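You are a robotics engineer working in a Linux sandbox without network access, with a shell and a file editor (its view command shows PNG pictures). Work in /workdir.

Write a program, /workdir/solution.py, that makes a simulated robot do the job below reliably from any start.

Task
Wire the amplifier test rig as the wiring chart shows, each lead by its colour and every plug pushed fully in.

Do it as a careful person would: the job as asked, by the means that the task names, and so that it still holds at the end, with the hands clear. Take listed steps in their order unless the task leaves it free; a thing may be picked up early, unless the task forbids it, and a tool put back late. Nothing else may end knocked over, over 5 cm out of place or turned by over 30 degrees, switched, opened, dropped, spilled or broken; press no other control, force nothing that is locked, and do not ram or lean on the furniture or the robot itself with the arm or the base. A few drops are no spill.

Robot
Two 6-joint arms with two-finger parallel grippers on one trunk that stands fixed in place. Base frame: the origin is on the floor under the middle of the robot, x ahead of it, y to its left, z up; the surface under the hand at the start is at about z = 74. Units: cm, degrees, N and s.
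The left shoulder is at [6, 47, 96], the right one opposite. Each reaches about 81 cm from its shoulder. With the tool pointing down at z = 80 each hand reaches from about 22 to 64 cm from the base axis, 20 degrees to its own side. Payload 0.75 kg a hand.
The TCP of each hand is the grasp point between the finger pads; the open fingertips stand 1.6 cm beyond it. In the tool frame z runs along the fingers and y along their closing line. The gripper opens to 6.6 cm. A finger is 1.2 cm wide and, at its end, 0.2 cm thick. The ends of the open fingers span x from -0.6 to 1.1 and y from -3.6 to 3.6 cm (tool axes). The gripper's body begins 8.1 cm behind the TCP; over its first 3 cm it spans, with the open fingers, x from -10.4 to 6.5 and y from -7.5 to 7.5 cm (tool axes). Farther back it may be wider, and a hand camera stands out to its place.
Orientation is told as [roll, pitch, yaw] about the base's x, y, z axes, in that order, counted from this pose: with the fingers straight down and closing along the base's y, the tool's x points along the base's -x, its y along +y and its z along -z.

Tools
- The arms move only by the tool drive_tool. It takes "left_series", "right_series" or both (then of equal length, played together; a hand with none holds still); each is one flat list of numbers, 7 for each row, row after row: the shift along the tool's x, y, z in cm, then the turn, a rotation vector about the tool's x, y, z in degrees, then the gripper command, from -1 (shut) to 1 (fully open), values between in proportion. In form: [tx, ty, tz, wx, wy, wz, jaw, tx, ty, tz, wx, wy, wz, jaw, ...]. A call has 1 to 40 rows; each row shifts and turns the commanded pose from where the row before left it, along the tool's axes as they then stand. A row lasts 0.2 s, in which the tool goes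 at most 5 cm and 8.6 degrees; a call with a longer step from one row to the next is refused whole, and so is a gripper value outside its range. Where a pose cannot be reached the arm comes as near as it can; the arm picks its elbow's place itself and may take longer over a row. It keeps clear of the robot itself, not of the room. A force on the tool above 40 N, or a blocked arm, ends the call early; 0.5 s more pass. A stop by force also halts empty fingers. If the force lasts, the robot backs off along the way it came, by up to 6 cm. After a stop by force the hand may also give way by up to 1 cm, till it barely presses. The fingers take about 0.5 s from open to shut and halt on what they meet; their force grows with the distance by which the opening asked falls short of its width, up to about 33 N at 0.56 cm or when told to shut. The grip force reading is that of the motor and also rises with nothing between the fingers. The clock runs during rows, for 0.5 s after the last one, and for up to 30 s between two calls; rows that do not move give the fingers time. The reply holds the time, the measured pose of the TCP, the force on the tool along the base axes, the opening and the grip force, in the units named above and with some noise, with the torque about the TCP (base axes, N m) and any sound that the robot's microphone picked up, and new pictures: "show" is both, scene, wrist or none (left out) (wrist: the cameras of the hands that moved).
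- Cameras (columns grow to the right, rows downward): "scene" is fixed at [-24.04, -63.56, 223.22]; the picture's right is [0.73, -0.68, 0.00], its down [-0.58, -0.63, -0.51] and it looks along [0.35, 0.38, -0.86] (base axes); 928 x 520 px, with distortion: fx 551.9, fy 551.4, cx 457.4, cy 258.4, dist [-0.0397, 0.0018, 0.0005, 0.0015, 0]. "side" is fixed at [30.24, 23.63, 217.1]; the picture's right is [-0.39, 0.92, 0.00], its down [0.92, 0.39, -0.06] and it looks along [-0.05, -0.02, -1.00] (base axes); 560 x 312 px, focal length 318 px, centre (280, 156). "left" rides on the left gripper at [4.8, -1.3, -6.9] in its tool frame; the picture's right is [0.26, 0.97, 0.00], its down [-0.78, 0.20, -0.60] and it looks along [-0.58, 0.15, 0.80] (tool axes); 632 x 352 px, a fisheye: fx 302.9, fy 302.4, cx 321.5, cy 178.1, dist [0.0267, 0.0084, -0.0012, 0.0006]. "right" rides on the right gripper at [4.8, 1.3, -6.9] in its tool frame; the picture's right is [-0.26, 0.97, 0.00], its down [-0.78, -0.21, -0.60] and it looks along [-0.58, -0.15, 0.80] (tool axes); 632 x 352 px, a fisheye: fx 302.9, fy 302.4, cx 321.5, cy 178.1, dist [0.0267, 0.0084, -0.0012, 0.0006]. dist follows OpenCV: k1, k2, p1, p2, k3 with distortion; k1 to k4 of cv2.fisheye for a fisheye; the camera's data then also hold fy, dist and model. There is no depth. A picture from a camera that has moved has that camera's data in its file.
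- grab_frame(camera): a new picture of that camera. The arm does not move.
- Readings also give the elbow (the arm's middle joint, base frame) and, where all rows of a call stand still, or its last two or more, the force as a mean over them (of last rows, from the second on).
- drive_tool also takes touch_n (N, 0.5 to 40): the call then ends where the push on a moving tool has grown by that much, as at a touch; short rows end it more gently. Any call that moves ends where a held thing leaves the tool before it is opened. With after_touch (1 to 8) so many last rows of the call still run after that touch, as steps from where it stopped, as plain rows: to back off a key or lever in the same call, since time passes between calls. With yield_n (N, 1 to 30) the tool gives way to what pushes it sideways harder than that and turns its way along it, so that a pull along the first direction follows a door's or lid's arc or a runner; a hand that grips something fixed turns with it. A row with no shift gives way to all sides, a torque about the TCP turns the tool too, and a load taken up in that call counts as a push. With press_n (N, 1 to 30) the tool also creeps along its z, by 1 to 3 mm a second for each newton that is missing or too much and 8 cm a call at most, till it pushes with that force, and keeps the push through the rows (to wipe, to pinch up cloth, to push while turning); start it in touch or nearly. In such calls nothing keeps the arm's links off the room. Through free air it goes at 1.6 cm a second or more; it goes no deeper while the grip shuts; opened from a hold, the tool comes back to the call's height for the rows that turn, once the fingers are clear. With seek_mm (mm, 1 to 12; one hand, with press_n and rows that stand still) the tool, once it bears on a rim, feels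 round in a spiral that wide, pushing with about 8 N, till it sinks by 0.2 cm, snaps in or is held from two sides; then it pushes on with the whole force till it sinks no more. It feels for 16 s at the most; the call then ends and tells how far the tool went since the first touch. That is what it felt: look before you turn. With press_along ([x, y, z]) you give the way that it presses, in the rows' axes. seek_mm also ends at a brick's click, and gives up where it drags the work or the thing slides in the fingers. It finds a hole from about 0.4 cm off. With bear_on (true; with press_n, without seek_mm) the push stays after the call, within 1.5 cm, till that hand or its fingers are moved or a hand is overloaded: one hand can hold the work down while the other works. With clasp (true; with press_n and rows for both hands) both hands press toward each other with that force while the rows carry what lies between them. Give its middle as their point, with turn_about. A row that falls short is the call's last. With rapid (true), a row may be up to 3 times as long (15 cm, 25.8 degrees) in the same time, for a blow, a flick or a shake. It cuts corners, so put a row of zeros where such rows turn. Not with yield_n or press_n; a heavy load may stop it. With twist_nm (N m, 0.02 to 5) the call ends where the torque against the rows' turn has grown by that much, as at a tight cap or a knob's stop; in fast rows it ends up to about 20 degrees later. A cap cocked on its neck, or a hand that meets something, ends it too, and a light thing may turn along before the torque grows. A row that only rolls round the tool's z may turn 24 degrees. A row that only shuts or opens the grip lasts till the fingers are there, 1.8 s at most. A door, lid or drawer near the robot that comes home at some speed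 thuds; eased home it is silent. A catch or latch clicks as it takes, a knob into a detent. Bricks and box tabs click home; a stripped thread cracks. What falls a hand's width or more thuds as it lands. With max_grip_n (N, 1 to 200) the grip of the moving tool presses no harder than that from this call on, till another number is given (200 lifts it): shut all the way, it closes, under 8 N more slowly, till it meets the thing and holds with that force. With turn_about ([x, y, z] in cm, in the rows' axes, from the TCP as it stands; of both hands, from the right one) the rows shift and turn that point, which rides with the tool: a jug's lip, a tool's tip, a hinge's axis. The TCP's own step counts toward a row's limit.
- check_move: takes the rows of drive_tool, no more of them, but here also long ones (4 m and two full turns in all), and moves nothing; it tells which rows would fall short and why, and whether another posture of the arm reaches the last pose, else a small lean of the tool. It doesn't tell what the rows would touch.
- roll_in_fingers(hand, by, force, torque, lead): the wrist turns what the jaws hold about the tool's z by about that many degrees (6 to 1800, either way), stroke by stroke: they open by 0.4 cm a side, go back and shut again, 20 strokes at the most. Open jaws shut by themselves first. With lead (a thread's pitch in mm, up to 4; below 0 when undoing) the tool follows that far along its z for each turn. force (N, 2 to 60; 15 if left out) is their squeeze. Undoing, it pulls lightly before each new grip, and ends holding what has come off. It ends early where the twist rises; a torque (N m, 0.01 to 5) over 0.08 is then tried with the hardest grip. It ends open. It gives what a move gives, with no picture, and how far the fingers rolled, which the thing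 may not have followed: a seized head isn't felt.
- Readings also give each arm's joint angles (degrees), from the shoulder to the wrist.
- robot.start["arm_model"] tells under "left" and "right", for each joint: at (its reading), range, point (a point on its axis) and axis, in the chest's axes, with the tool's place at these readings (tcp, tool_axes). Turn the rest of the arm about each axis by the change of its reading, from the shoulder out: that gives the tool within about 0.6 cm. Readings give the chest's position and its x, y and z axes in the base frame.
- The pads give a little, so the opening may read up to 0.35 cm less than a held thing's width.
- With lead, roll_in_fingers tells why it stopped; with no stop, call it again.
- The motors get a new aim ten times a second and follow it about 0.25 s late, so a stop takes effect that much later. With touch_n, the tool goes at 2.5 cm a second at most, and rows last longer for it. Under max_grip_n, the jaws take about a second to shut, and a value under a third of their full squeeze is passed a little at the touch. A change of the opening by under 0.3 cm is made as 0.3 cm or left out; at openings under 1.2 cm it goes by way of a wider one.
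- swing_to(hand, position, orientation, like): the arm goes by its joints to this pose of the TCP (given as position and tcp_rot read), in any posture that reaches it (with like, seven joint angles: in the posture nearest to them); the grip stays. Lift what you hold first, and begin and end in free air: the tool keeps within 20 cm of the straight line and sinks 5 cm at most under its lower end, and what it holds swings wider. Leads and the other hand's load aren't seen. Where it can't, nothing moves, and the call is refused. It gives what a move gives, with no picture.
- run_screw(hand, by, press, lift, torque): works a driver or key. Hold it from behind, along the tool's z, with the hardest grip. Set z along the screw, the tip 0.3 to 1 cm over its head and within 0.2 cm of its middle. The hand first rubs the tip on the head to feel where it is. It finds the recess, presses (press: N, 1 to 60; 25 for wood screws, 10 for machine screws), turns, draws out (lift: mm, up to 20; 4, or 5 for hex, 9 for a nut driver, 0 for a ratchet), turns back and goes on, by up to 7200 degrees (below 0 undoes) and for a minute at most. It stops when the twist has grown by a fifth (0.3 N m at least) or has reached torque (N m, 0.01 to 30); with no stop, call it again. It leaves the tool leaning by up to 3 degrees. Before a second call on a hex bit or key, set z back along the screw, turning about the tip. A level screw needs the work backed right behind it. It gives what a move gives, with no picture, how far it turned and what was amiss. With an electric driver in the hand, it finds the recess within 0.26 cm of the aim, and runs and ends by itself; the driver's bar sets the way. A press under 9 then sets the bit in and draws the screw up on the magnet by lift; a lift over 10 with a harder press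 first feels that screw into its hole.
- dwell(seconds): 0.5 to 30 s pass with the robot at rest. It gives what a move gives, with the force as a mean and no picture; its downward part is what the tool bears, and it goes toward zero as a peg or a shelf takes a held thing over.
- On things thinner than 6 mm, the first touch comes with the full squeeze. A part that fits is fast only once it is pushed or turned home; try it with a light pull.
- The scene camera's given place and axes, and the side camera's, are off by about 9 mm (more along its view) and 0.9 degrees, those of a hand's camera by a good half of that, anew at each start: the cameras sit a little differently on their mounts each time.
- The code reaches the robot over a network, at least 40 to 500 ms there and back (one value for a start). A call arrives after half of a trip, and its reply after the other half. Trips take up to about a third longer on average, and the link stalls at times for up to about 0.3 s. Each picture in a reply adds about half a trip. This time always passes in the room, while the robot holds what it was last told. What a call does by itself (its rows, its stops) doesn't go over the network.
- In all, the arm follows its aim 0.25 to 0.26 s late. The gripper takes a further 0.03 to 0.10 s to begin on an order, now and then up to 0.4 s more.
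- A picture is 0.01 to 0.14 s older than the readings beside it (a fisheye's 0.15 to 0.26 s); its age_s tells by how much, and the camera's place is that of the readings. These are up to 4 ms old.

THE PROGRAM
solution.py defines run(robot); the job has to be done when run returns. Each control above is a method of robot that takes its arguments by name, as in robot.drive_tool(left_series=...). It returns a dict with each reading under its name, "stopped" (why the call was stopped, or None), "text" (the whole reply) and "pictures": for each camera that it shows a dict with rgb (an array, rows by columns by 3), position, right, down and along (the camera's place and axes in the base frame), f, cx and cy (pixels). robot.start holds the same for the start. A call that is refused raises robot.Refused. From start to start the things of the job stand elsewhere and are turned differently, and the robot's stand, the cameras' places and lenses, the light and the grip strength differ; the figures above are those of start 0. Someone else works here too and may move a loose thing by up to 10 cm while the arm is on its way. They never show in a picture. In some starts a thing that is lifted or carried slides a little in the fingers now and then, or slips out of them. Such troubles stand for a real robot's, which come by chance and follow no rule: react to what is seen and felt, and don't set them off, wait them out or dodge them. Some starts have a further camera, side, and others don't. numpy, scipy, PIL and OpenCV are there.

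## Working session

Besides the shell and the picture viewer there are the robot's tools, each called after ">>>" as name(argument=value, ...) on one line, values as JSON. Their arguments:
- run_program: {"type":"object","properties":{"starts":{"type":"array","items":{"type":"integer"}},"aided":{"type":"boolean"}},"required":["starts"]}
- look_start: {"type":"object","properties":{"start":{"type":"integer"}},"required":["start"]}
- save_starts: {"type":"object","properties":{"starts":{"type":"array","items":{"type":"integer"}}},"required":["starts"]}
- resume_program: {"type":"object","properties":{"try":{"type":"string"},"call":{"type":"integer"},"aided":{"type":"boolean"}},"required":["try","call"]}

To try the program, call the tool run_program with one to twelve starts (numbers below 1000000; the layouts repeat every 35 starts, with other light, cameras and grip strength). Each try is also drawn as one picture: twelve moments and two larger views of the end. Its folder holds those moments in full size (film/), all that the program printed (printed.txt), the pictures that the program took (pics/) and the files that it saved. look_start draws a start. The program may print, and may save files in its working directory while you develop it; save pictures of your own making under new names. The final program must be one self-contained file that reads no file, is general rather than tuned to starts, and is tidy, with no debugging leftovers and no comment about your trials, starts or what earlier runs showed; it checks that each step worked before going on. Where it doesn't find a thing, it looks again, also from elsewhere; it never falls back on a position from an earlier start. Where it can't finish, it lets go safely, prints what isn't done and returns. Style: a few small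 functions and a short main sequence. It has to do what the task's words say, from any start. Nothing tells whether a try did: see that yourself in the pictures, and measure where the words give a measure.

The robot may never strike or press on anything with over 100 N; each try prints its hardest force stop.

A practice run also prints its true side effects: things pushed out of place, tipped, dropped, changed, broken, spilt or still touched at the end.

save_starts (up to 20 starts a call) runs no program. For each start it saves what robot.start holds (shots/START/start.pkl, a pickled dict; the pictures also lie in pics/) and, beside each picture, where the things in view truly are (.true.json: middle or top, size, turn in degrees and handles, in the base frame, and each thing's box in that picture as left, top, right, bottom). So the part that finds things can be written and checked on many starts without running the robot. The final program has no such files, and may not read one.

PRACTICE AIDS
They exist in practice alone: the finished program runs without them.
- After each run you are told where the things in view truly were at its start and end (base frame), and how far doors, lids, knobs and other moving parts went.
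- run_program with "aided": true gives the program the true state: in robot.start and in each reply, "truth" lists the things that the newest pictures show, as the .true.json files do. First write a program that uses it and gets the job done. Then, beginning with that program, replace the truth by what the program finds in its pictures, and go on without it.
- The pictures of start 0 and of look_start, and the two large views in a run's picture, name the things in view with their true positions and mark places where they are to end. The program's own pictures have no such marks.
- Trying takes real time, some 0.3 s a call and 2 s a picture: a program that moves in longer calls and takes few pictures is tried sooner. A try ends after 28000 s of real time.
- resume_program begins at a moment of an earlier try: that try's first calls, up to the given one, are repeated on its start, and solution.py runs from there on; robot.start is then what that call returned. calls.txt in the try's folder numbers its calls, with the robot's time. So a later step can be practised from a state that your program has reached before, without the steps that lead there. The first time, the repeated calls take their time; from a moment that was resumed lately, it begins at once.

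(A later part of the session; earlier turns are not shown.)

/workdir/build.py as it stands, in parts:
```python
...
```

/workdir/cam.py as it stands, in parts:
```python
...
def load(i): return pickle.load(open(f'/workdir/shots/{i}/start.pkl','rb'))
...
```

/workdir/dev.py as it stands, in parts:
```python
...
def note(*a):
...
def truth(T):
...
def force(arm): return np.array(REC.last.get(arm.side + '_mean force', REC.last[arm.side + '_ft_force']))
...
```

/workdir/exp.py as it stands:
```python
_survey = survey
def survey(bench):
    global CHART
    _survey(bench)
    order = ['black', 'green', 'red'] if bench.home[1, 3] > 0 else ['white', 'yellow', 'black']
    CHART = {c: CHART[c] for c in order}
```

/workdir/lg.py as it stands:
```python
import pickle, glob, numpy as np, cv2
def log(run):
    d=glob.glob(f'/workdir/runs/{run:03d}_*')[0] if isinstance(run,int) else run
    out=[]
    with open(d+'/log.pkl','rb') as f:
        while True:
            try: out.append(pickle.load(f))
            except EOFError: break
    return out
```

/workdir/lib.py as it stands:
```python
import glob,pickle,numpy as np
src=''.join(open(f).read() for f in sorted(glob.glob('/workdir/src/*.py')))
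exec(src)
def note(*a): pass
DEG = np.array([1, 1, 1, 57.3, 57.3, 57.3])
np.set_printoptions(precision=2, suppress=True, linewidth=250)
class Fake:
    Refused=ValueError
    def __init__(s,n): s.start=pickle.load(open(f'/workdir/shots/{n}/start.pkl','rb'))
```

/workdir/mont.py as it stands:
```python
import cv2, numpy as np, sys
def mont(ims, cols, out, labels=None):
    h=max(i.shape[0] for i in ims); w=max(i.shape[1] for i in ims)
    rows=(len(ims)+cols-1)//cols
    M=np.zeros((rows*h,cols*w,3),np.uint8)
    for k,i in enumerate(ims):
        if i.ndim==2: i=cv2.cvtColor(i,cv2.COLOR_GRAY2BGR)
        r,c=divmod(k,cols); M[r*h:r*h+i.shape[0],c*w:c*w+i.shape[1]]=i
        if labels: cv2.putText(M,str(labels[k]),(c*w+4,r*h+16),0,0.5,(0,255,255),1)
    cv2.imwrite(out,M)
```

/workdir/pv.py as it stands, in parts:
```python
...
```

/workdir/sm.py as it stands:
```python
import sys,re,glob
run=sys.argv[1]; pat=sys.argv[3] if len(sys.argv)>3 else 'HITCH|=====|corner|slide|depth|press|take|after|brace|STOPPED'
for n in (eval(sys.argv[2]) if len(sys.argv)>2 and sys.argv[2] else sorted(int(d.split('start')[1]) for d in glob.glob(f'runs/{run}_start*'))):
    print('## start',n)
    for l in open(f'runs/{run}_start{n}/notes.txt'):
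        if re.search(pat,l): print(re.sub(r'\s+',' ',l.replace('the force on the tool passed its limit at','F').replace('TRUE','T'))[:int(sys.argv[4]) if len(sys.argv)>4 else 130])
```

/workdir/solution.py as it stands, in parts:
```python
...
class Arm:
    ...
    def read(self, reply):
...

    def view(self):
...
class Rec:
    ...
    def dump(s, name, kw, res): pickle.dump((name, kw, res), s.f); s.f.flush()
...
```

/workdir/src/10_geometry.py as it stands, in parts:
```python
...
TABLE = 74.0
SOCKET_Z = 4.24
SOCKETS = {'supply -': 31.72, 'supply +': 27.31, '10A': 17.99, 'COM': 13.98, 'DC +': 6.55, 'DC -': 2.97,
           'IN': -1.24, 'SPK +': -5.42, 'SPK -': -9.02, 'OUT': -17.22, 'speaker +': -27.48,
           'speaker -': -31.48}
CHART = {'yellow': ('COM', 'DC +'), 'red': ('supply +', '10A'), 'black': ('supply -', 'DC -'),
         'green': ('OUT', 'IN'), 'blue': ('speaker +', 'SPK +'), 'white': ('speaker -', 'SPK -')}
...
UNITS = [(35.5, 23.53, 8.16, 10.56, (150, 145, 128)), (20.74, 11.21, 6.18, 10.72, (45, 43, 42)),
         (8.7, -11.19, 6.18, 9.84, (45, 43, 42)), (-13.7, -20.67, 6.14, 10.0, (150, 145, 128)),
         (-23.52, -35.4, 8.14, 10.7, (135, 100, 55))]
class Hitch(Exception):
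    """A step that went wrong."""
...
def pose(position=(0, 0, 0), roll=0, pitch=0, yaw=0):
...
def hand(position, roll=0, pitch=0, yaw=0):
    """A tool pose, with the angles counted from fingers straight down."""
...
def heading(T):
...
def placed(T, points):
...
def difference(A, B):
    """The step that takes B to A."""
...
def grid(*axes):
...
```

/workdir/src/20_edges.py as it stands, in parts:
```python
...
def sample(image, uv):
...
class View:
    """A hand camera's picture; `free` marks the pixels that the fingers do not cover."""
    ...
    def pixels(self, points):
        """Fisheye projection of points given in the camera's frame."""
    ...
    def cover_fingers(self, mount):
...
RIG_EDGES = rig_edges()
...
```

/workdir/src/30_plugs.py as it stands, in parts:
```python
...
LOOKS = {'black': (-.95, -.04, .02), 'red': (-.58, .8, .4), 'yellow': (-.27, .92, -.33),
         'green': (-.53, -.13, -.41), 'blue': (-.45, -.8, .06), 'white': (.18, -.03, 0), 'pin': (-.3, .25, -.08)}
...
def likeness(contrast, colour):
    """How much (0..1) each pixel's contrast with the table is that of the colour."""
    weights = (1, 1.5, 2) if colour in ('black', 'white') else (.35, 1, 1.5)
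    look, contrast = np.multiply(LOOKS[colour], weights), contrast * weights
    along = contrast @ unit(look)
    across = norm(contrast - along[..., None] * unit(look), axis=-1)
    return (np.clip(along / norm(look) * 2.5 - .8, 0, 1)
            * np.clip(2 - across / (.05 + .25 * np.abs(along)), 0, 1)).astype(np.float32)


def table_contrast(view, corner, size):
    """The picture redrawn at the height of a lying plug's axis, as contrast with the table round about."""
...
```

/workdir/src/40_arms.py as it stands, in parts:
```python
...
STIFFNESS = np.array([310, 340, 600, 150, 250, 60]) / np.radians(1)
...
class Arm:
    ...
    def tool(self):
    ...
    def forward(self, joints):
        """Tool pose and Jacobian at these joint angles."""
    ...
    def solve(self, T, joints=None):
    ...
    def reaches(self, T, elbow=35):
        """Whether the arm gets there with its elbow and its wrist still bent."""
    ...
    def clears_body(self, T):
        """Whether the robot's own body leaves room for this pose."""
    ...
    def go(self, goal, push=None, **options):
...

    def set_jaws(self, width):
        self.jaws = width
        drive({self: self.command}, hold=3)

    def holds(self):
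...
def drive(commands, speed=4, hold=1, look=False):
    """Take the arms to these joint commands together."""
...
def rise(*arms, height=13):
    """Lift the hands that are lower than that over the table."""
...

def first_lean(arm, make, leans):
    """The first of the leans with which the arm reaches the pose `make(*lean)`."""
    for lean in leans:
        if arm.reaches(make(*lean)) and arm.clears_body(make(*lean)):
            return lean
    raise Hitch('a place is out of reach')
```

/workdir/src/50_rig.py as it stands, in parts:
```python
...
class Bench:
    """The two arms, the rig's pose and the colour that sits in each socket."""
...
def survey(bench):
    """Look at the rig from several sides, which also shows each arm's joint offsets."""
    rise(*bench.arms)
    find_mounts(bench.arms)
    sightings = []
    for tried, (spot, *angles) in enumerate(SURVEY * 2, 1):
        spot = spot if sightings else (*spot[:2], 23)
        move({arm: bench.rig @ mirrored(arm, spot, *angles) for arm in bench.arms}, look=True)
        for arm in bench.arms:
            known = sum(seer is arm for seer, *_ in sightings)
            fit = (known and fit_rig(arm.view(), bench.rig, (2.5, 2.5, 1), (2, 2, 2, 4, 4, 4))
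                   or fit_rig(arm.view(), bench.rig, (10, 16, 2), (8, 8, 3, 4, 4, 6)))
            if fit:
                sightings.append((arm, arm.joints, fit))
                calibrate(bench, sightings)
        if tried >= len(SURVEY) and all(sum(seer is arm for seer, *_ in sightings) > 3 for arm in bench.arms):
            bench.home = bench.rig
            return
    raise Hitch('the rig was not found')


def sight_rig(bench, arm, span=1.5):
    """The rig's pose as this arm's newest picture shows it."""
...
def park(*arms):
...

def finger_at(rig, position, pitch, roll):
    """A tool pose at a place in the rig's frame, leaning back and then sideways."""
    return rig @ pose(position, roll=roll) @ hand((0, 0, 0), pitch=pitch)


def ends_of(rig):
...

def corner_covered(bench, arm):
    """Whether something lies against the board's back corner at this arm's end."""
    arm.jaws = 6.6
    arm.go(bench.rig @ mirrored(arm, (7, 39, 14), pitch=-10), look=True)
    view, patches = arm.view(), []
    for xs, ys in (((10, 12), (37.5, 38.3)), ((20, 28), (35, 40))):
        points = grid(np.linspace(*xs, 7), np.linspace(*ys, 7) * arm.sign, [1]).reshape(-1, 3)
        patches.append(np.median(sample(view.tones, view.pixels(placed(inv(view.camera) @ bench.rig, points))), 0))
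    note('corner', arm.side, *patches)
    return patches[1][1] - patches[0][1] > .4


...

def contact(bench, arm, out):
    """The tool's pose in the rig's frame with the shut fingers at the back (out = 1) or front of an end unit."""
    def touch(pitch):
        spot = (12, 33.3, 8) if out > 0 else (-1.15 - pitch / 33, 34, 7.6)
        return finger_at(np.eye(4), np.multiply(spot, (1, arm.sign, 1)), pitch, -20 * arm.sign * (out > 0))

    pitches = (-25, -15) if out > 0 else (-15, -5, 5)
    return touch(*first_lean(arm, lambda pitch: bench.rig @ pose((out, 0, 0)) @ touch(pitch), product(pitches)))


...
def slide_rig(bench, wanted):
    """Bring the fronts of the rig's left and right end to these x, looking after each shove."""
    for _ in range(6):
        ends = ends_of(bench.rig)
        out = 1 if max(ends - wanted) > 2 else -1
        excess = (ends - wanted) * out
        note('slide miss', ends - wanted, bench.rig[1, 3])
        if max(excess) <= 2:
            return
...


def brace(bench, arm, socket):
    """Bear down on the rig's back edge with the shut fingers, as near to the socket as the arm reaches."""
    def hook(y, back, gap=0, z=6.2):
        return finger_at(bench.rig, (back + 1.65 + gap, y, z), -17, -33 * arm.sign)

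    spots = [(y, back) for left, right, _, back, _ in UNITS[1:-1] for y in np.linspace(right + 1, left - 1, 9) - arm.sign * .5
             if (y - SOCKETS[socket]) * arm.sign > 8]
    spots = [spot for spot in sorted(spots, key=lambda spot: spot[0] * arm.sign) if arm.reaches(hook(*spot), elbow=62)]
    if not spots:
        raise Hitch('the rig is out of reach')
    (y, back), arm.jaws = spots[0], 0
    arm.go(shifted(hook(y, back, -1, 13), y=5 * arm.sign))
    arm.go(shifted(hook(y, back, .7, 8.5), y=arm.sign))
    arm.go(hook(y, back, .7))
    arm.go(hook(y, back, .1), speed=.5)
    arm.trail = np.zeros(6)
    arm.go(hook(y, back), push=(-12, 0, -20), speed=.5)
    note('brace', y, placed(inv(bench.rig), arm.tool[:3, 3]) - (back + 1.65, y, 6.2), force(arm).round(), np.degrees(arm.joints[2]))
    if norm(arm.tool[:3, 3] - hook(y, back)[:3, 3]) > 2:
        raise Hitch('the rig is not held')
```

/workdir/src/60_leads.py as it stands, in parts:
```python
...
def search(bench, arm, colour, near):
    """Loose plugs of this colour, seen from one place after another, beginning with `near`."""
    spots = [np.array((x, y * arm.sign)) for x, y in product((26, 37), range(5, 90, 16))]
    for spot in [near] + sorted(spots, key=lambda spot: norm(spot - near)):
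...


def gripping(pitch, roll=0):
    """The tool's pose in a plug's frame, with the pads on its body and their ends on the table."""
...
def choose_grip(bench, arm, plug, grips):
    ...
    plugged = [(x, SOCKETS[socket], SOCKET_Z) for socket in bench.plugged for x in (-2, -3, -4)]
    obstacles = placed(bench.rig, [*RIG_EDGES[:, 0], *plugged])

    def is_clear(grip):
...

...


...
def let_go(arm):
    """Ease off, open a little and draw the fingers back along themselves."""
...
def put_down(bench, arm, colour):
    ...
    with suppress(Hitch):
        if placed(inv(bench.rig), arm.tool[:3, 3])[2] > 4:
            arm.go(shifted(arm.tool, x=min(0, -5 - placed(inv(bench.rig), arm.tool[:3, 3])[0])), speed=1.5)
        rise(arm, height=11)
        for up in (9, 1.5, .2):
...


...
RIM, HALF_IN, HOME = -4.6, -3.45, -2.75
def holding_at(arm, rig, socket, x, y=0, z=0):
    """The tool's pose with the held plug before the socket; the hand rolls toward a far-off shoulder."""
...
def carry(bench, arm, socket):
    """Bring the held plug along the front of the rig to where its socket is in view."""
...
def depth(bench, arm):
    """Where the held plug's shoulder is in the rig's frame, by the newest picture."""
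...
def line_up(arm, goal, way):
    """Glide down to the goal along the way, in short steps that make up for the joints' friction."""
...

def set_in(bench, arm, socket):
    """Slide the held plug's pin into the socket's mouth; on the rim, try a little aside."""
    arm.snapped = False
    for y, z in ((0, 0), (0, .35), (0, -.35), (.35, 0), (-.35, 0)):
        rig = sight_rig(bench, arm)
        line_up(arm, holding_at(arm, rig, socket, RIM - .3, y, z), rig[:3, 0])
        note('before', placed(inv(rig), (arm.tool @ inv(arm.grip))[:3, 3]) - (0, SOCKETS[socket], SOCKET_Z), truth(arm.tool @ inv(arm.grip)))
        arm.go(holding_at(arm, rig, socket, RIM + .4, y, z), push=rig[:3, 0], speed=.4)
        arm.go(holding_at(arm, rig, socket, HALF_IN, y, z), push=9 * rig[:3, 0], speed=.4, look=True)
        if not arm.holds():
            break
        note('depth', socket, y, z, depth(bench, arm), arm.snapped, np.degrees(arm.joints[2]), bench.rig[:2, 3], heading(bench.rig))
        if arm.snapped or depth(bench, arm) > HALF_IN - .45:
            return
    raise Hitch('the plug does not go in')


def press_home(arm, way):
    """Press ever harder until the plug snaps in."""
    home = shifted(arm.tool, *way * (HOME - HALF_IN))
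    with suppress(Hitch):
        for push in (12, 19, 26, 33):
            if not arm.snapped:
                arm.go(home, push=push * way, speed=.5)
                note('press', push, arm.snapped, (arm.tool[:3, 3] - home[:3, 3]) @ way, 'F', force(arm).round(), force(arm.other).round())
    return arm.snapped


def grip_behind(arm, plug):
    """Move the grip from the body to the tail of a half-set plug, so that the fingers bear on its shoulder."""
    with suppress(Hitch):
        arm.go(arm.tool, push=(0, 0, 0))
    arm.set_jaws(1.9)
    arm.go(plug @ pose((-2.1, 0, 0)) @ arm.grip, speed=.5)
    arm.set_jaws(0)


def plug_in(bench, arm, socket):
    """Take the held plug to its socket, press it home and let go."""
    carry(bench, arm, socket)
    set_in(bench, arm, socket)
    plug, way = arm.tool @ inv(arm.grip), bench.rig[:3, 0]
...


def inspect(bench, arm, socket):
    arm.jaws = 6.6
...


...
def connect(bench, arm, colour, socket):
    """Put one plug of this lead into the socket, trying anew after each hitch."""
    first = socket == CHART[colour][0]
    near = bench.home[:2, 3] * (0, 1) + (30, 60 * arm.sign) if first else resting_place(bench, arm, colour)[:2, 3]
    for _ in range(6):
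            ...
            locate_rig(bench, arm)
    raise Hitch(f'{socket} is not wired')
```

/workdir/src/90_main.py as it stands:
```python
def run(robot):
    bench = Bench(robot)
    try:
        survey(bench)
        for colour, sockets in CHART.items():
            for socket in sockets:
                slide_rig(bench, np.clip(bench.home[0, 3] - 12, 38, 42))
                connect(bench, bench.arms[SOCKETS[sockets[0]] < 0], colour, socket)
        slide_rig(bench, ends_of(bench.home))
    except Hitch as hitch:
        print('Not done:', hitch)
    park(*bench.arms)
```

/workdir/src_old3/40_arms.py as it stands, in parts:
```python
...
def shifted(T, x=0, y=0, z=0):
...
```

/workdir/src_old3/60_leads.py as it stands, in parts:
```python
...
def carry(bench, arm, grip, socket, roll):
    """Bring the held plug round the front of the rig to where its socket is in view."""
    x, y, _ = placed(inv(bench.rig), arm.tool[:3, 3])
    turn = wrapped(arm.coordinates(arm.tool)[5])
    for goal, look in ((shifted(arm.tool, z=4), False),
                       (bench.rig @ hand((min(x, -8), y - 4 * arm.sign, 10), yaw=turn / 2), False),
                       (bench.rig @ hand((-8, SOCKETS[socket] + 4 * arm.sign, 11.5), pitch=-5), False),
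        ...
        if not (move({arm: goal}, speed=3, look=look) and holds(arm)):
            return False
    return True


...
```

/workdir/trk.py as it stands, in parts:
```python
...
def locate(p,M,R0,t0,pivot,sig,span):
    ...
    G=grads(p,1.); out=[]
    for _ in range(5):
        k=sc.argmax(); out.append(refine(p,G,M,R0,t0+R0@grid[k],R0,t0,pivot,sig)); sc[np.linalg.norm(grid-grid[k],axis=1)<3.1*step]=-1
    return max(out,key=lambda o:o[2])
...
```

View /workdir/v/a.png

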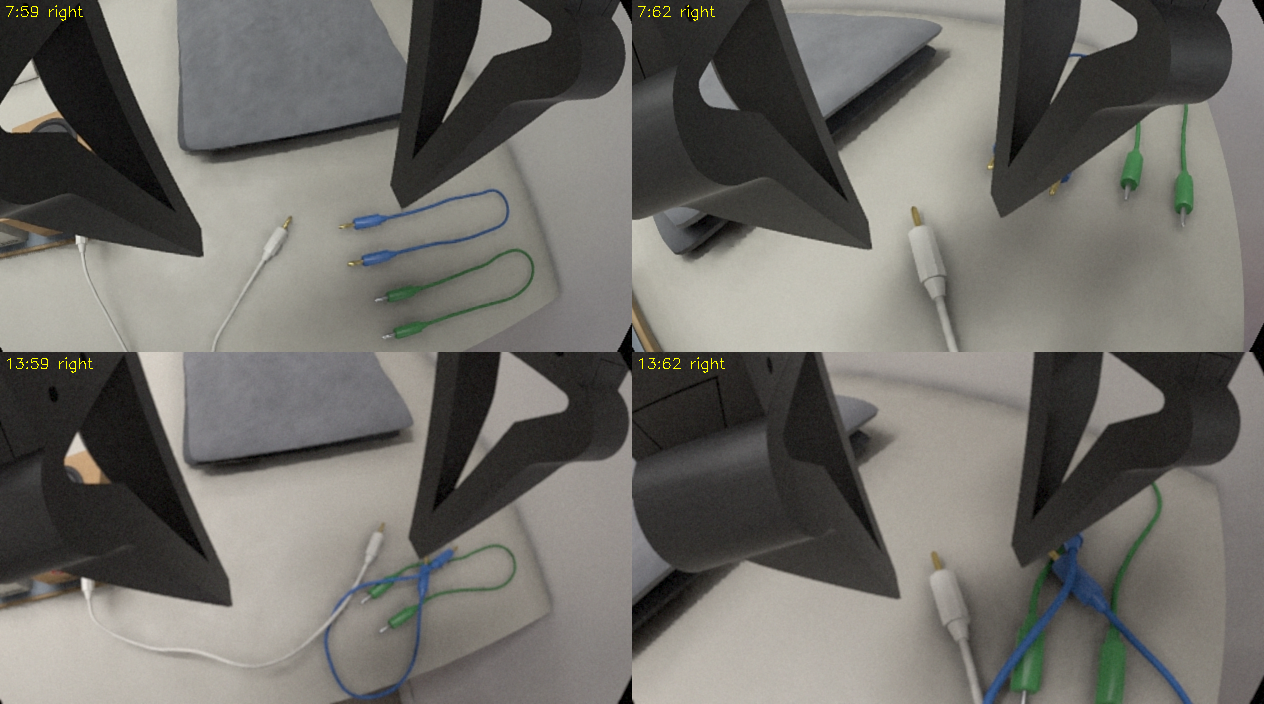

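```bash
cd /workdir && cat replay.py; cat > harvest.py <<'E'
"""harvest.py RUNDIR...: replay each run with its own program and keep the inputs of find_plugs"""
import sys,os,pickle,re
for d in sys.argv[1:]:
    out='views/'+os.path.basename(d)+'.pkl'
    if os.path.exists(out): continue
    g={'__name__':'x'}; exec(open(d+'/solution.py').read(),g); got=[]; fp=g['find_plugs']
    def spy(view,colours,middle,reach):
        r=fp(view,colours,middle,reach)
        got.append(dict(pic=view.lens,w=view.opening,camera=view.camera,free=view.free.astype('uint8'),colours=list(colours),middle=middle,reach=reach,call=g['REC'].n,truth=g['REC'].last.get('truth',[]),found=[tuple(p) for p in r]))
        return r
    g['find_plugs']=spy; g['REPLAY']=(d,10**6); os.makedirs('/tmp/h',exist_ok=True); g['run'](None,'/tmp/h')
    os.makedirs('views',exist_ok=True); pickle.dump(got,open(out,'wb')); print(d,len(got))
E
time python harvest.py runs/034_start7 runs/034_start13 2>&1 | tail -5; python - <<'E'
import pickle
D=pickle.load(open('/workdir/c1.pkl','rb')); print(len(D), list(D)[:14], D[list(D)[0]].keys())
E
```

```text
"""replay.py FOLDER [CALL]: run src offline against a log -> /tmp/rp/notes.txt"""
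import sys,glob,os
os.makedirs('/tmp/rp',exist_ok=True)
exec(''.join(open(f).read() for f in sorted(glob.glob('/workdir/src/*.py')))+open('/workdir/dev.py').read())
REPLAY=('/workdir/runs/'+sys.argv[1],int(sys.argv[2]) if len(sys.argv)>2 else 10**6)
run(None,'/tmp/rp')
calls 105 sim 197.2 real 19
runs/034_start7 24
calls 99 sim 207.7 real 15
runs/034_start13 18
144 [(1, 'left', 1), (1, 'left', 7), (1, 'left', 8), (1, 'left', 9), (1, 'left', 10), (1, 'left', 11), (1, 'left', 12), (1, 'left', 2), (1, 'left', 6), (1, 'right', 1), (1, 'right', 7), (1, 'right', 8), (1, 'right', 9), (1, 'right', 10)] dict_keys(['pic', 'w', 'mount', 'camera', 'rig', 'truth'])
real	0m34.974s
user	0m28.942s
sys	0m2.345s
```

```bash
cd /workdir && cat > w1.py <<'E'
exec(open('lib.py').read()); from mont import mont
def mk(d):
    v=View(d['pic'],d['w']); v.camera=d['camera']; v.free=d['free'].astype(np.float32); return v
ims=[];lab=[]
for n,calls in ((7,(27,30,59,62)),(13,(27,30,59,62))):
    for d in pickle.load(open(f'views/034_start{n}.pkl','rb')):
        if d['call'] in calls:
            v=mk(d)
            if d['found']: mid=placed(d['found'][0][2],(1.35,0,0))
            corner=mid[:2]-8; c,seen=table_contrast(v,corner,(16,16))
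            b=c[...,0]; top=cv2.morphologyEx(cv2.GaussianBlur(b,(0,0),1),cv2.MORPH_TOPHAT,cv2.getStructuringElement(cv2.MORPH_ELLIPSE,(17,17)))
            row=[128+b*400,128+c[...,1]*800,likeness(c,'white')*255,top*1200,likeness(c,'pin')*255]
            ims.append(np.vstack([np.clip(r,0,255).astype(np.uint8)[::-1,::-1] for r in row])); lab.append(f"{n}:{d['call']}")
mont(ims,8,'v/a.png',lab)
E
python w1.py
```

```text
(no output)
```

View /workdir/v/a.png

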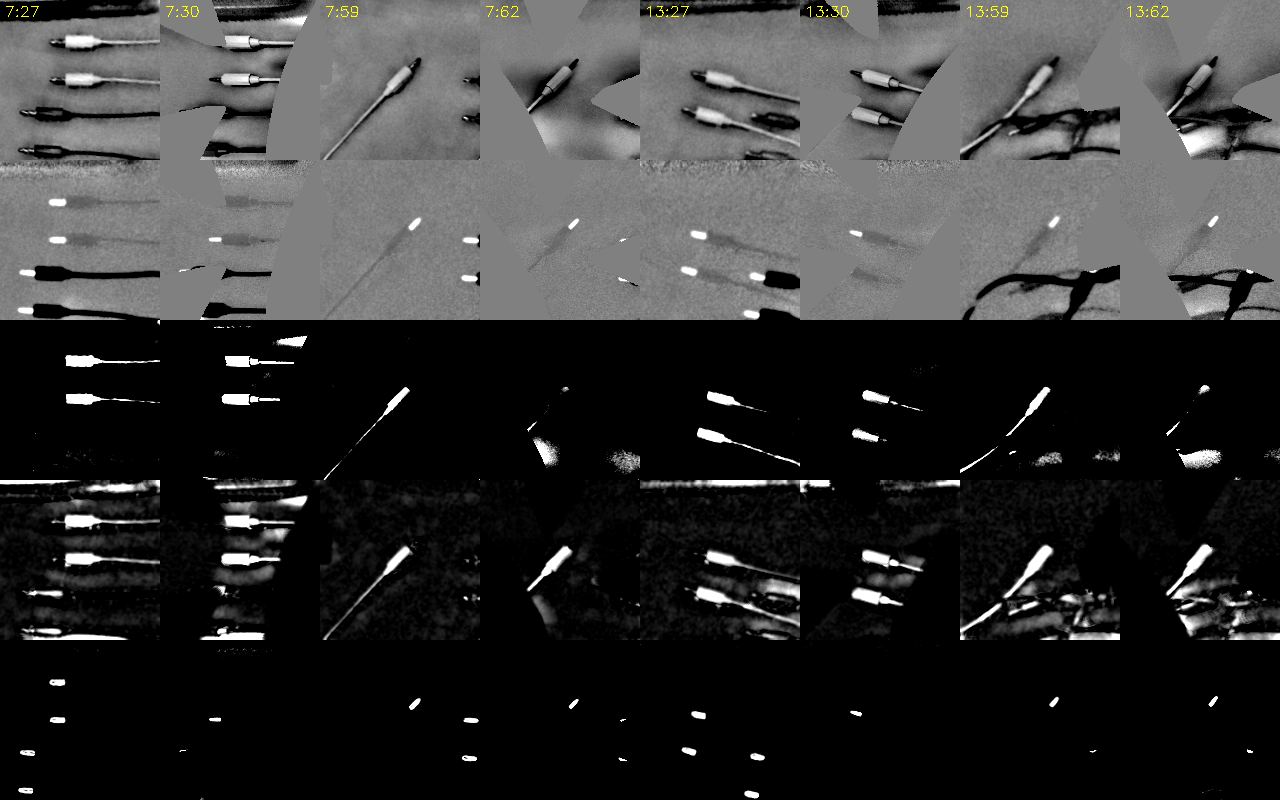

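```bash
cd /workdir && cp src/30_plugs.py /tmp/old30.py && python - <<'E'
def sub(f,a,b,cnt=1):
    s=open(f).read(); assert a in s,(f,a); open(f,'w').write(s.replace(a,b,cnt))
sub('src/30_plugs.py',"""    look, contrast = np.multiply(LOOKS[colour], weights), contrast * weights
""","""    look, contrast = np.multiply(LOOKS[colour], weights), contrast * weights
    if colour == 'white':
        contrast[..., 0] = cv2.morphologyEx(cv2.GaussianBlur(contrast[..., 0], (0, 0), 1), cv2.MORPH_TOPHAT,
                                            cv2.getStructuringElement(cv2.MORPH_ELLIPSE, (17, 17))) * .8
""")
E
cat > w2.py <<'E'
exec(open('lib.py').read()); from mont import mont
new=find_plugs; g=dict(globals()); exec(open('/tmp/old30.py').read(),g); old=g['find_plugs']
def mk(d):
    v=View(d['pic'],d['w']); v.camera=d['camera']; v.free=d['free'].astype(np.float32); return v
jobs=[]
for (s,side,k),d in pickle.load(open('c1.pkl','rb')).items():
    if side=='right' and k in (1,7,8,9,10,11):
        v=View(d['pic'],d['w']); v.cover_fingers(d['mount']); v.camera=d['camera']; jobs.append((f'{s}.{k}',v,(32,-58),24))
for n in (7,13):
    for d in pickle.load(open(f'views/034_start{n}.pkl','rb')): jobs.append((f"{n}:{d['call']}",mk(d),d['middle'],d['reach']))
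ims=[];lab=[];no=nn=0
for name,v,mid,r in jobs:
    a,b=old(v,['white'],mid,r),new(v,['white'],mid,r); no+=len(a); nn+=len(b)
    for tag,x,y in (('lost',a,b),('new',b,a)):
        for p in x:
            if not any(norm(p.pose[:2,3]-q.pose[:2,3])<.6 for q in y):
                P=grid(np.arange(-40,40)/16,np.arange(-45,115)/20,[0])[:,:,0][...,[1,0,2]]
                ims.append(sample(v.lens['rgb'],v.pixels(placed(inv(v.camera)@p.pose,P)))[...,::-1].copy()); lab.append(f'{tag} {name} {p.score:.1f}')
print(no,nn); mont(ims,7,'v/a.png',lab)
E
python w2.py
```

```text
89 120
```

View /workdir/v/a.png

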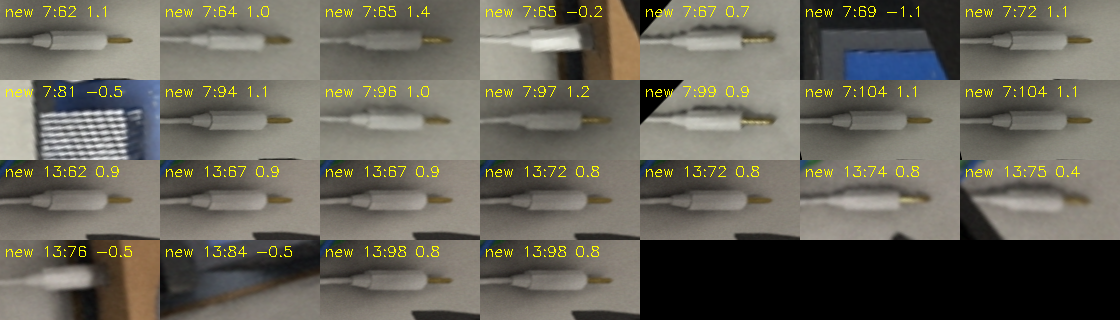

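```bash
cd /workdir && python - <<'E'
from lg import *
for n,cs in ((7,(73,74,76)),(13,(77,78,80)),(33,(62,63,116,117)),(0,(89,90))):
    L=log(f'runs/034_start{n}')
    for c in cs:
        r=L[c][2]; s='left' if 'left_series' in L[c][1] else 'right'; o='left' if s=='right' else 'right'
        print(n,c,s,r[s+'_position'],r[s+'_tcp_rot'],r[s+'_ft_force'],'elbow',r[s+'_elbow'],(r['stopped'] or '')[:32],'| other',r[o+'_position'])
import json,glob
ys=[]
for n in range(35):
    P=[]
    for f in glob.glob(f'shots/{n}/pics/*.true.json'):
        d=json.load(open(f))
        for t in d['things']:
            if 'plug' in t['name']: P.append(t['centre'][1])
    ys.append((round(min(P)),round(max(P))))
print(ys)
E
python - <<'E'
import sys; sys.path.insert(0,'/workdir')
from mont import *
import cv2
mont([cv2.imread(f'/workdir/shots/{n}/pics/000_scene.png')[60:,300:] for n in (13,7)],2,'/workdir/v/a.png')
E
```

```text
7 73 right [32.25, -57.63, 87.02] [3.5, -6.7, -48.1] [0.5, -0.3, -9.3] elbow [8.79, -48.11, 126.39]  | other [49.29, -3.01, 79.51]
7 74 right [26.67, -82.88, 95.19] [3.3, 11.4, -5.5] [1.7, 2.3, 7.6] elbow [14.59, -60.11, 122.3] stopped in row 10 (right hand):  | other [49.26, -3.09, 79.55]
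7 76 right [28.57, -82.6, 94.48] [4.7, 13.0, -6.2] [10.0, -11.9, 1.9] elbow [15.99, -60.99, 121.28] stopped in row 3 (right hand): t | other [49.24, -3.04, 79.55]
13 77 right [26.09, -36.18, 95.47] [5.0, 16.3, 3.4] [12.0, 1.8, 0.8] elbow [6.0, -47.0, 126.6]  | other [50.06, -0.13, 79.33]
13 78 right [35.96, -77.44, 95.43] [5.6, 13.7, 2.7] [6.8, -1.8, 6.1] elbow [19.2, -59.19, 120.81] stopped in row 14 (right hand):  | other [50.0, -0.22, 79.3]
13 80 right [34.31, -77.57, 95.2] [5.8, 11.5, 14.0] [-8.8, 9.2, -3.9] elbow [17.7, -58.28, 121.89] stopped in row 5 (right hand): t | other [49.99, -0.23, 79.29]
33 62 left [33.21, 44.05, 83.09] [-0.3, -13.1, 2.4] [1.8, -0.4, -34.0] elbow [10.49, 46.4, 126.29]  | other [50.96, -1.5, 81.14]
33 63 left [32.21, 55.7, 83.64] [-4.2, -20.2, -68.5] [4.2, 11.1, -14.5] elbow [14.3, 52.2, 125.01] stopped in row 13 (left hand): t | other [50.01, -0.12, 81.98]
33 116 right [48.85, 4.6, 81.01] [34.7, -16.0, -13.5] [14.7, 11.4, 14.7] elbow [24.0, -26.09, 109.19]  | other [29.54, 75.24, 95.69]
33 117 right [48.5, 4.7, 80.95] [34.0, -17.9, -11.1] [2.7, 2.9, 0.8] elbow [23.78, -25.99, 109.41] stopped in row 11 (right hand):  | other [29.55, 75.26, 95.7]
0 89 left [34.13, 10.41, 80.02] [-1.9, -9.5, -0.4] [16.8, -17.7, -10.7] elbow [17.61, 30.2, 118.71]  | other [51.42, 1.49, 79.9]
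0 90 left [33.23, 11.15, 80.62] [1.5, -6.7, -1.1] [3.0, -4.6, -7.1] elbow [17.48, 30.2, 118.83] stopped in row 3 (left hand): th | other [51.38, 1.52, 79.89]
[(-61, 76), (-64, 65), (-64, 67), (-67, 61), (-51, 73), (-70, 60), (-65, 63), (-68, 61), (-56, 69), (-57, 69), (-61, 69), (-60, 67), (-68, 60), (-70, 59), (-46, 79), (-64, 68), (-70, 63), (-57, 72), (-70, 64), (-74, 56), (-67, 61), (-68, 64), (-63, 65), (-62, 65), (-65, 71), (-60, 70), (-58, 72), (-53, 69), (-64, 66), (-59, 63), (-62, 71), (-68, 62), (-60, 74), (-53, 80), (-63, 71)]
```

View /workdir/v/a.png

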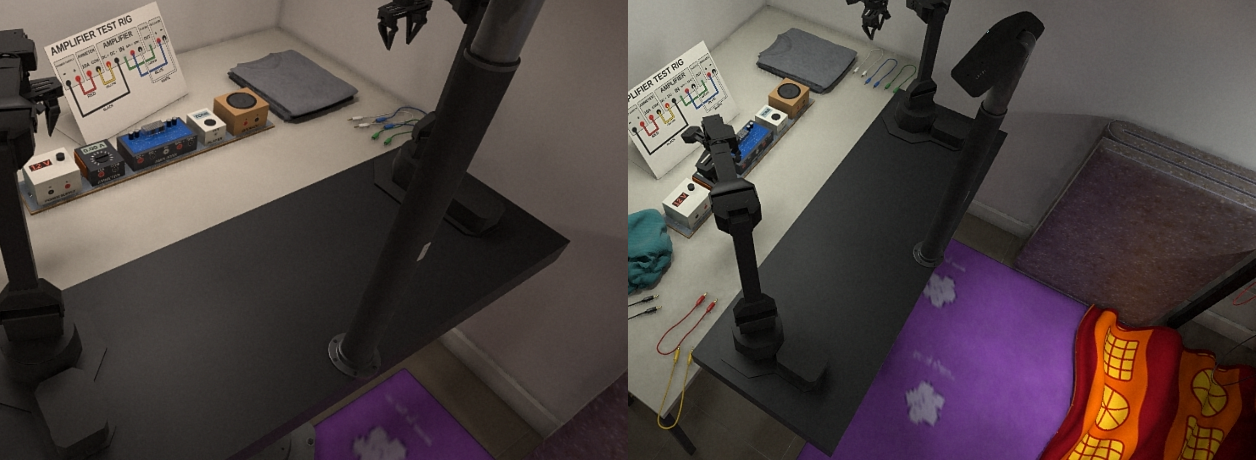

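```bash
cd /workdir
cat > q5.py <<'E'
exec(open('lib.py').read())
b=Bench(Fake(0))
for name,y0,face,pitch in (('DC -',7,39,-15),('DC -',-10,40,-15),('DC -',-10,40,-2),('IN',12,40,-15),('IN',12,40,-8),('COM',0,40,-15),('supply -',12,40,-15),('supply -',-8,38,-10),('speaker -',-8,38,-15)):
    arm=b.arms[SOCKETS[name]<0]; arm.grip=gripping(pitch); rig=pose((face,y0,TABLE))
    T=holding_at(arm,rig,name,HALF_IN); q=arm.solve(T); J=arm.forward(q)[1]
    for lam in (4,):
        W=np.repeat([1,lam],3)[:,None]; M=J*W*(1,0,0,1,1,1)
        step=np.linalg.lstsq(M,np.r_[.8,0,0,0,0,0],.01)[0]
        w=np.linalg.solve(J.T,step*STIFFNESS)
        print(name,y0,pitch,'q',np.degrees(q).round(),'step',np.degrees(step).round(1),'->',(J@step*DEG).round(1),'reading',w[:3].round())
E
python q5.py
```

```text
DC - 7 -15 q [ 55.  34.  95. -18.  44.  68.] step [-1.1 -0.   0.   0.4 -1.6 -1.3] -> [ 0.8  0.   0.  -1.2 -0.3 -0.3] reading [ 5. 13. -8.]
DC - -10 -15 q [59. 47. 76.  4. 24. 59.] step [-0.6 -0.   0.  -0.2 -1.  -0.3] -> [ 0.7  0.1  0.2 -0.6 -0.8  0.3] reading [-1.  8. -5.]
DC - -10 -2 q [52. 49. 76. 48. 30. 16.] step [-0.1  0.   0.  -0.9 -1.9  0.7] -> [ 0.8  0.   0.  -0.1 -1.5  1.3] reading [-7. -2. -2.]
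IN 12 -15 q [59. 50. 73. 21. 15. 46.] step [-0.2 -0.  -0.  -3.9 -1.3  3.6] -> [ 0.7 -0.1  0.2  0.2 -1.4 -1.1] reading [-20.  41.  14.]
IN 12 -8 q [57. 52. 69. 35. 24. 32.] step [-0.   0.  -0.  -2.8 -1.8  2.5] -> [ 0.8 -0.1  0.1  0.  -1.7 -1.4] reading [-7. 20.  6.]
COM 0 -15 q [ 51.  30. 102. -18.  40.  65.] step [-1.1 -0.   0.   0.6 -1.7 -1.5] -> [ 0.8  0.   0.  -1.4 -0.4 -0.4] reading [ 6. 14. -8.]
supply - 12 -15 q [  7.  10. 139.  -6.  16.  13.] step [-0.5 -0.  -0.   1.3 -2.2 -1.7] -> [ 0.7  0.   0.2 -0.7 -2.  -0.2] reading [ -4.  22. -17.]
supply - -8 -10 q [ 41.  20. 120. -12.  33.  51.] step [-1.1  0.  -0.   0.6 -1.9 -1.6] -> [ 0.8  0.   0.1 -1.4 -0.9 -0.2] reading [  5.  16. -12.]
speaker - -8 -15 q [ 17.   9. 141. -16.  16.  31.] step [-1.2  0.   0.   2.2 -2.4 -3.3] -> [ 0.7 -0.   0.2  1.4 -1.7  0.4] reading [ 11. -39.  -4.]
```

```bash
cd /workdir && cp exp.py exp_order.py && cat >> exp.py <<'E'
_press = press_home
def press_home(arm, way):
    if REC.n < 70: return _press(arm, way)
    T0, q0 = arm.tool, arm.joints
    J = arm.forward(q0 + arm.offsets)[1]
    step = np.linalg.lstsq(J * np.repeat([1, 4], 3)[:, None] * (1, 0, 0, 1, 1, 1), np.r_[way, 0, 0, 0], .01)[0]
    with suppress(Hitch):
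        for d, push in ((.1, 8), (.2, 12), (.3, 15), (.4, 18), (.5, 21), (.6, 24), (.7, 27), (.8, 30), (.9, 33)):
            if not arm.snapped:
                drive({arm: q0 + d * step + J[:3].T @ way * push / STIFFNESS}, .5)
                note('X', d, push, arm.snapped, difference(arm.tool, T0) * DEG, 'F', force(arm).round(), force(arm.other).round(), np.degrees(arm.joints - q0))
    raise SystemExit
E
EXP=1 LIMIT="(400,6)" python build.py 034_start0 78
```

```text
1159 lines
```

>>> resume_program(try="034_start0", call=78, aided=true)

```text
start 0: the program ran to its end; ended at 181 s after 8 calls; force stops 0; side effects: rig black lead b is still touched; rig is still touched; picture: runs/035_start0/film.png
truly, at the start (base frame, cm): patch lead middle [36.1, 70.9, 74.2]; banana plug middle [36.5, 59.5, 74.6], turned -168.0 degrees; banana plug middle [40.2, 60.3, 74.6], turned -168.0 degrees; patch lead middle [23.2, 85.1, 74.2]; banana plug middle [26.0, 74.1, 74.6], turned -156.0 degrees; banana plug middle [29.4, 75.7, 74.6], turned -156.0 degrees; patch lead middle [32.1, 69.8, 74.4]; banana plug middle [29.0, 58.7, 74.6], turned 178.0 degrees; banana plug middle [32.8, 58.6, 74.6], turned 178.0 degrees; patch lead middle [34.0, -70.1, 74.2]; jack plug middle [35.7, -60.9, 74.6], turned 8.0 degrees; jack plug middle [39.5, -60.4, 74.6], turned 8.0 degrees; patch lead middle [25.6, -58.8, 74.2]; banana plug middle [24.3, -47.5, 74.6], turned -3.0 degrees; banana plug middle [28.1, -47.7, 74.6], turned -3.0 degrees; patch lead middle [43.2, -60.8, 74.2]
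truly, at the end (base frame, cm): patch lead middle [36.1, 70.9, 74.2]; banana plug middle [40.2, 60.3, 74.6], turned -168.0 degrees; patch lead middle [23.1, 85.1, 74.2]; patch lead middle [31.2, 24.3, 76.8]; banana plug middle [37.8, 38.7, 78.3], turned -90.0 degrees; banana plug middle [37.6, 10.0, 78.3], turned -90.0 degrees; patch lead middle [34.0, -70.1, 74.2]; jack plug middle [35.7, -60.9, 74.6], turned 8.0 degrees; jack plug middle [39.5, -60.4, 74.6], turned 8.0 degrees; patch lead middle [25.6, -58.8, 74.2]; banana plug middle [24.3, -47.5, 74.6], turned -3.0 degrees; banana plug middle [28.1, -47.7, 74.6], turned -3.0 degrees; patch lead middle [43.2, -60.8, 74.2]; banana plug middle [41.2, -49.6, 74.6], turned 0.0 degrees; banana plug middle [45.0, -49.6, 74.6], turned 0.0 degrees; amplifier test rig middle [43.8, 6.9, 78.8], turned -90.0 degrees
calls 86 sim 180.6 real 70
```

```bash
cd /workdir && python sm.py 035 "[0]" " X |REPLAY|STOP" 200
```

```text
## start 0
79 t171 X 0.10 8 False [ 0.06 0.02 -0.08 0.1 -0.01 0.31] F [-10. 3. 7.] [13. 0. 27.] [-0.04 0.18 -0.15 -0.1 0.08 0.33] 
80 t173 X 0.20 12 False [ 0.06 0.03 -0.08 0.1 -0.01 0.21] F [-19. 10. 8.] [13. -0. 27.] [-0.05 0.16 -0.12 -0.09 0.06 0.22] 
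81 t174 X 0.30 15 False [ 0.09 0.04 -0.08 0.01 0.21 -0.1 ] F [-16. 0. 9.] [14. 1. 26.] [-0.19 0.17 -0.16 0.25 0.07 -0.46] 
82 t175 X 0.40 18 False [ 0.11 0.04 -0.09 -0.09 0.31 0.09] F [-18. -1. 11.] [15. 1. 25.] [-0.27 0.2 -0.19 0.43 0.06 -0.44] 
83 t177 X 0.50 21 False [ 0.14 0.06 -0.11 -0.19 0.22 0.07] F [-25. 5. 9.] [14. 2. 26.] [-0.3 0.16 -0.06 0.38 -0.18 -0.45] 
84 t178 X 0.60 24 False [ 0.17 0.06 -0.12 -0.19 0.22 0.07] F [-26. 4. 9.] [15. 2. 25.] [-0.33 0.2 -0.11 0.39 -0.17 -0.48] 
85 t179 X 0.70 27 False [ 0.24 0.06 -0.13 -0.39 0.12 0.34] F [-29. 3. 8.] [16. 2. 26.] [-0.42 0.18 -0.05 0.4 -0.42 -0.27] 
86 t181 X 0.80 30 True [ 0.88 0.11 -0.1 -0.9 -0.54 0.06] F [-29. 6. 3.] [15. 1. 26.] [-1. 0.26 -0.2 0.09 -1.21 -0.86] 
```

```bash
cd /workdir
python - <<'E'
def sub(f,a,b,cnt=1):
    s=open(f).read(); assert a in s,(f,a); open(f,'w').write(s.replace(a,b,cnt))
def cut(f,a,b,new):
    s=open(f).read(); i=s.index(a); j=s.index(b,i) if b else len(s); open(f,'w').write(s[:i]+new+s[j:])
f='src/40_arms.py'
sub(f,'''    def set_jaws(self, width):
''','''    def bear(self, force, **options):
        """Press with this force from where the tool stands, which leaves the stiff-running joints at rest."""
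        drive({self: self.joints - self.lag.mean(0) + self.forward(self.joints)[1][:3].T @ force / STIFFNESS}, .5, **options)
        note('bear', self.side[0], np.round(force), self.tool[:3, 3], 'F', globals()['force'](self).round())

    def set_jaws(self, width):
''')
f='src/50_rig.py'
cut(f,'def corner_covered','def contact(','')
cut(f,'def brace(',None,'''def brace(bench, arm, socket):
    """Lay the shut fingers on the rig's back edge, as near to the socket as the arm reaches."""
    def hook(y, back, gap=0, z=6.2):
        return finger_at(bench.rig, (back + 1.65 + gap, y, z), -17, -33 * arm.sign)

    spots = [(y, back) for left, right, _, back, _ in UNITS[1:-1] for y in np.linspace(right + 1, left - 1, 9) - arm.sign * .5
             if (y - SOCKETS[socket]) * arm.sign > 8]
    y, back = first_lean(arm, hook, sorted(spots, key=lambda spot: spot[0] * arm.sign), elbow=62)
    if norm(arm.tool[:3, 3] - hook(y, back)[:3, 3]) > 1.5:
        rise(arm)
        arm.jaws = 0
        arm.go(shifted(hook(y, back, -1, 13), y=5 * arm.sign))
        arm.go(shifted(hook(y, back, .7, 9), y=arm.sign), speed=2)
        arm.go(hook(y, back, .7), speed=1.5)
        arm.go(hook(y, back), speed=.5)
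    arm.bear(BRACING)
    note('brace', y, placed(inv(bench.rig), arm.tool[:3, 3]) - (back + 1.65, y, 6.2), force(arm).round(), np.degrees(arm.joints[2]))
    if norm(arm.tool[:3, 3] - hook(y, back)[:3, 3]) > 2:
        raise Hitch('the rig is not held')


''')
sub(f,"def finger_at(","BRACING = (-10, 0, -23)\n\n\ndef finger_at(")
f='src/40_arms.py'
cut(f,'def first_lean',None,'''def first_lean(arm, make, leans, elbow=35):
    """The first of the leans with which the arm reaches the pose `make(*lean)`."""
    for lean in leans:
        T = make(*lean)
        if arm.reaches(T, elbow) and (T[0, 3] > 32 or arm.clears_body(T)):
            return lean
    raise Hitch('a place is out of reach')


''')
f='src/60_leads.py'
sub(f,"spots = [np.array((x, y * arm.sign)) for x, y in product((26, 37), range(5, 90, 16))]","spots = [np.array((x, bench.home[1, 3] + y * arm.sign)) for x, y in product((26, 37), (14, 31, 48, 64))]")
sub(f,'''    obstacles = placed(bench.rig, [*RIG_EDGES[:, 0], *plugged])
''','''    wall = placed(bench.home, grid(np.arange(-40, 10, 2), [-82], np.arange(0, 14, 2)).reshape(-1, 3))
    obstacles = np.r_[placed(bench.rig, [*RIG_EDGES[:, 0], *plugged]), wall]
''')
sub(f,'''    with suppress(Hitch):
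        arm.go(arm.tool, push=(0, 0, 0))
    tool, arm.grip''','''    with suppress(Hitch):
        arm.bear((0, 0, 0))
    tool, arm.grip''')
sub(f,'''        if placed(inv(bench.rig), arm.tool[:3, 3])[2] > 4:
            arm.go(shifted(arm.tool, x=min(0, -5 - placed(inv(bench.rig), arm.tool[:3, 3])[0])), speed=1.5)
''','''        x, y, _ = placed(inv(bench.rig), arm.tool[:3, 3])
        if x > -5 and abs(y) < 38:
            arm.go(shifted(arm.tool, x=-3), speed=1)
''')
cut(f,'def set_in(','def inspect(','''def set_in(bench, arm, socket):
    """Slide the held plug's pin into the socket's mouth; on the rim, try a little aside."""
    for y, z in ((0, 0), (0, .35), (0, -.35), (.35, 0), (-.35, 0)):
        with suppress(Hitch):
            rig = sight_rig(bench, arm)
            line_up(arm, holding_at(arm, rig, socket, RIM - .3, y, z), rig[:3, 0])
            note('before', placed(inv(rig), (arm.tool @ inv(arm.grip))[:3, 3]) - (0, SOCKETS[socket], SOCKET_Z), truth(arm.tool @ inv(arm.grip)))
            arm.go(holding_at(arm, rig, socket, RIM + .5, y, z), push=rig[:3, 0], speed=.4)
            arm.go(holding_at(arm, rig, socket, HALF_IN, y, z), push=4 * rig[:3, 0], speed=.4)
        arm.other.bear(BRACING)
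        arm.bear(17 * bench.rig[:3, 0], look=True)
        if not arm.holds():
            break
        note('depth', socket, y, z, depth(bench, arm), arm.snapped, np.degrees(arm.joints[2]), bench.rig[:2, 3], heading(bench.rig))
        if arm.snapped or depth(bench, arm) > HALF_IN - .45:
            return
    raise Hitch('the plug does not go in')


def press_home(bench, arm):
    """Press ever harder until the plug snaps in, or the grip or the rig gives way."""
    start, way = arm.tool[:3, 3], bench.rig[:3, 0]
    with suppress(Hitch):
        for push in (23, 28, 32, 35, 37):
            if not arm.snapped and (arm.tool[:3, 3] - start) @ way < 1.2:
                arm.bear(push * way)
                note('press', push, arm.snapped, (arm.tool[:3, 3] - start) @ way, 'F', force(arm).round(), force(arm.other).round())


def grip_behind(bench, arm, socket):
    """Move the grip to the tail of a half-set plug, so that the fingers bear on its shoulder."""
    arm.other.bear(BRACING)
    arm.bear((0, 0, 0), look=True)
    rig = sight_rig(bench, arm)
    arm.set_jaws(1.9)
    for x in (-1.9, -1.4):
        arm.go(holding_at(arm, rig, socket, HALF_IN + x), speed=.5)
    arm.set_jaws(0)
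    note('behind', arm.opening, placed(inv(rig), (arm.tool @ inv(arm.grip))[:3, 3]) - (0, SOCKETS[socket], SOCKET_Z))
    if arm.opening < .15:
        raise Hitch('the plug fell out')


def plug_in(bench, arm, socket):
    """Take the held plug to its socket, press it home and let go; tells whether it snapped in."""
    carry(bench, arm, socket)
    arm.snapped = False
    set_in(bench, arm, socket)
    press_home(bench, arm)
    for _ in range(3):
        if not arm.snapped:
            grip_behind(bench, arm, socket)
            press_home(bench, arm)
    let_go(arm)
    return arm.snapped


''')
sub(f,'''            rise(*bench.arms)
            arm.go(hand((*near, 96), pitch=15))
''','''            slide_rig(bench, np.clip(bench.home[0, 3] - 12, 38, 42))
            rise(arm)
            arm.go(hand((*near, 96), pitch=15))
''')
sub(f,'''                plug_in(bench, arm, socket)
                bench.plugged[socket] = colour
                return inspect(bench, arm, socket)
''','''                seated = plug_in(bench, arm, socket)
                bench.plugged[socket] = colour
                with suppress(Hitch):
                    inspect(bench, arm, socket)
                return seated
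''')
sub(f,"    raise Hitch(f'{socket} is not wired')\n","    return False\n")
sub(f,"(30, 60 * arm.sign)","(30, 58 * arm.sign)")
sub(f,"for _ in range(6):\n        try:","for _ in range(5):\n        try:")
open('src/90_main.py','w').write('''def run(robot):
    bench = Bench(robot)
    try:
        survey(bench)
        for colour, sockets in CHART.items():
            for socket in sockets:
                if not connect(bench, bench.arms[SOCKETS[sockets[0]] < 0], colour, socket):
                    print(f'Not done: the {colour} lead is not fully in {socket}')
        slide_rig(bench, ends_of(bench.home))
    except Hitch as hitch:
        print('Not done:', hitch)
    park(*bench.arms)
''')
E
LIMIT="(1000,12)" python build.py; grep -n "def resting_place" -A4 src/60_leads.py
```

```text
1129 lines
114:def resting_place(bench, arm, colour):
115-    """Where a plug of this lead lies well in reach, outside its first socket."""
116-    return bench.rig @ pose((-7.5, SOCKETS[CHART[colour][0]] + 20 * arm.sign, RADIUS), yaw=-90 * arm.sign)
117-
118-
```

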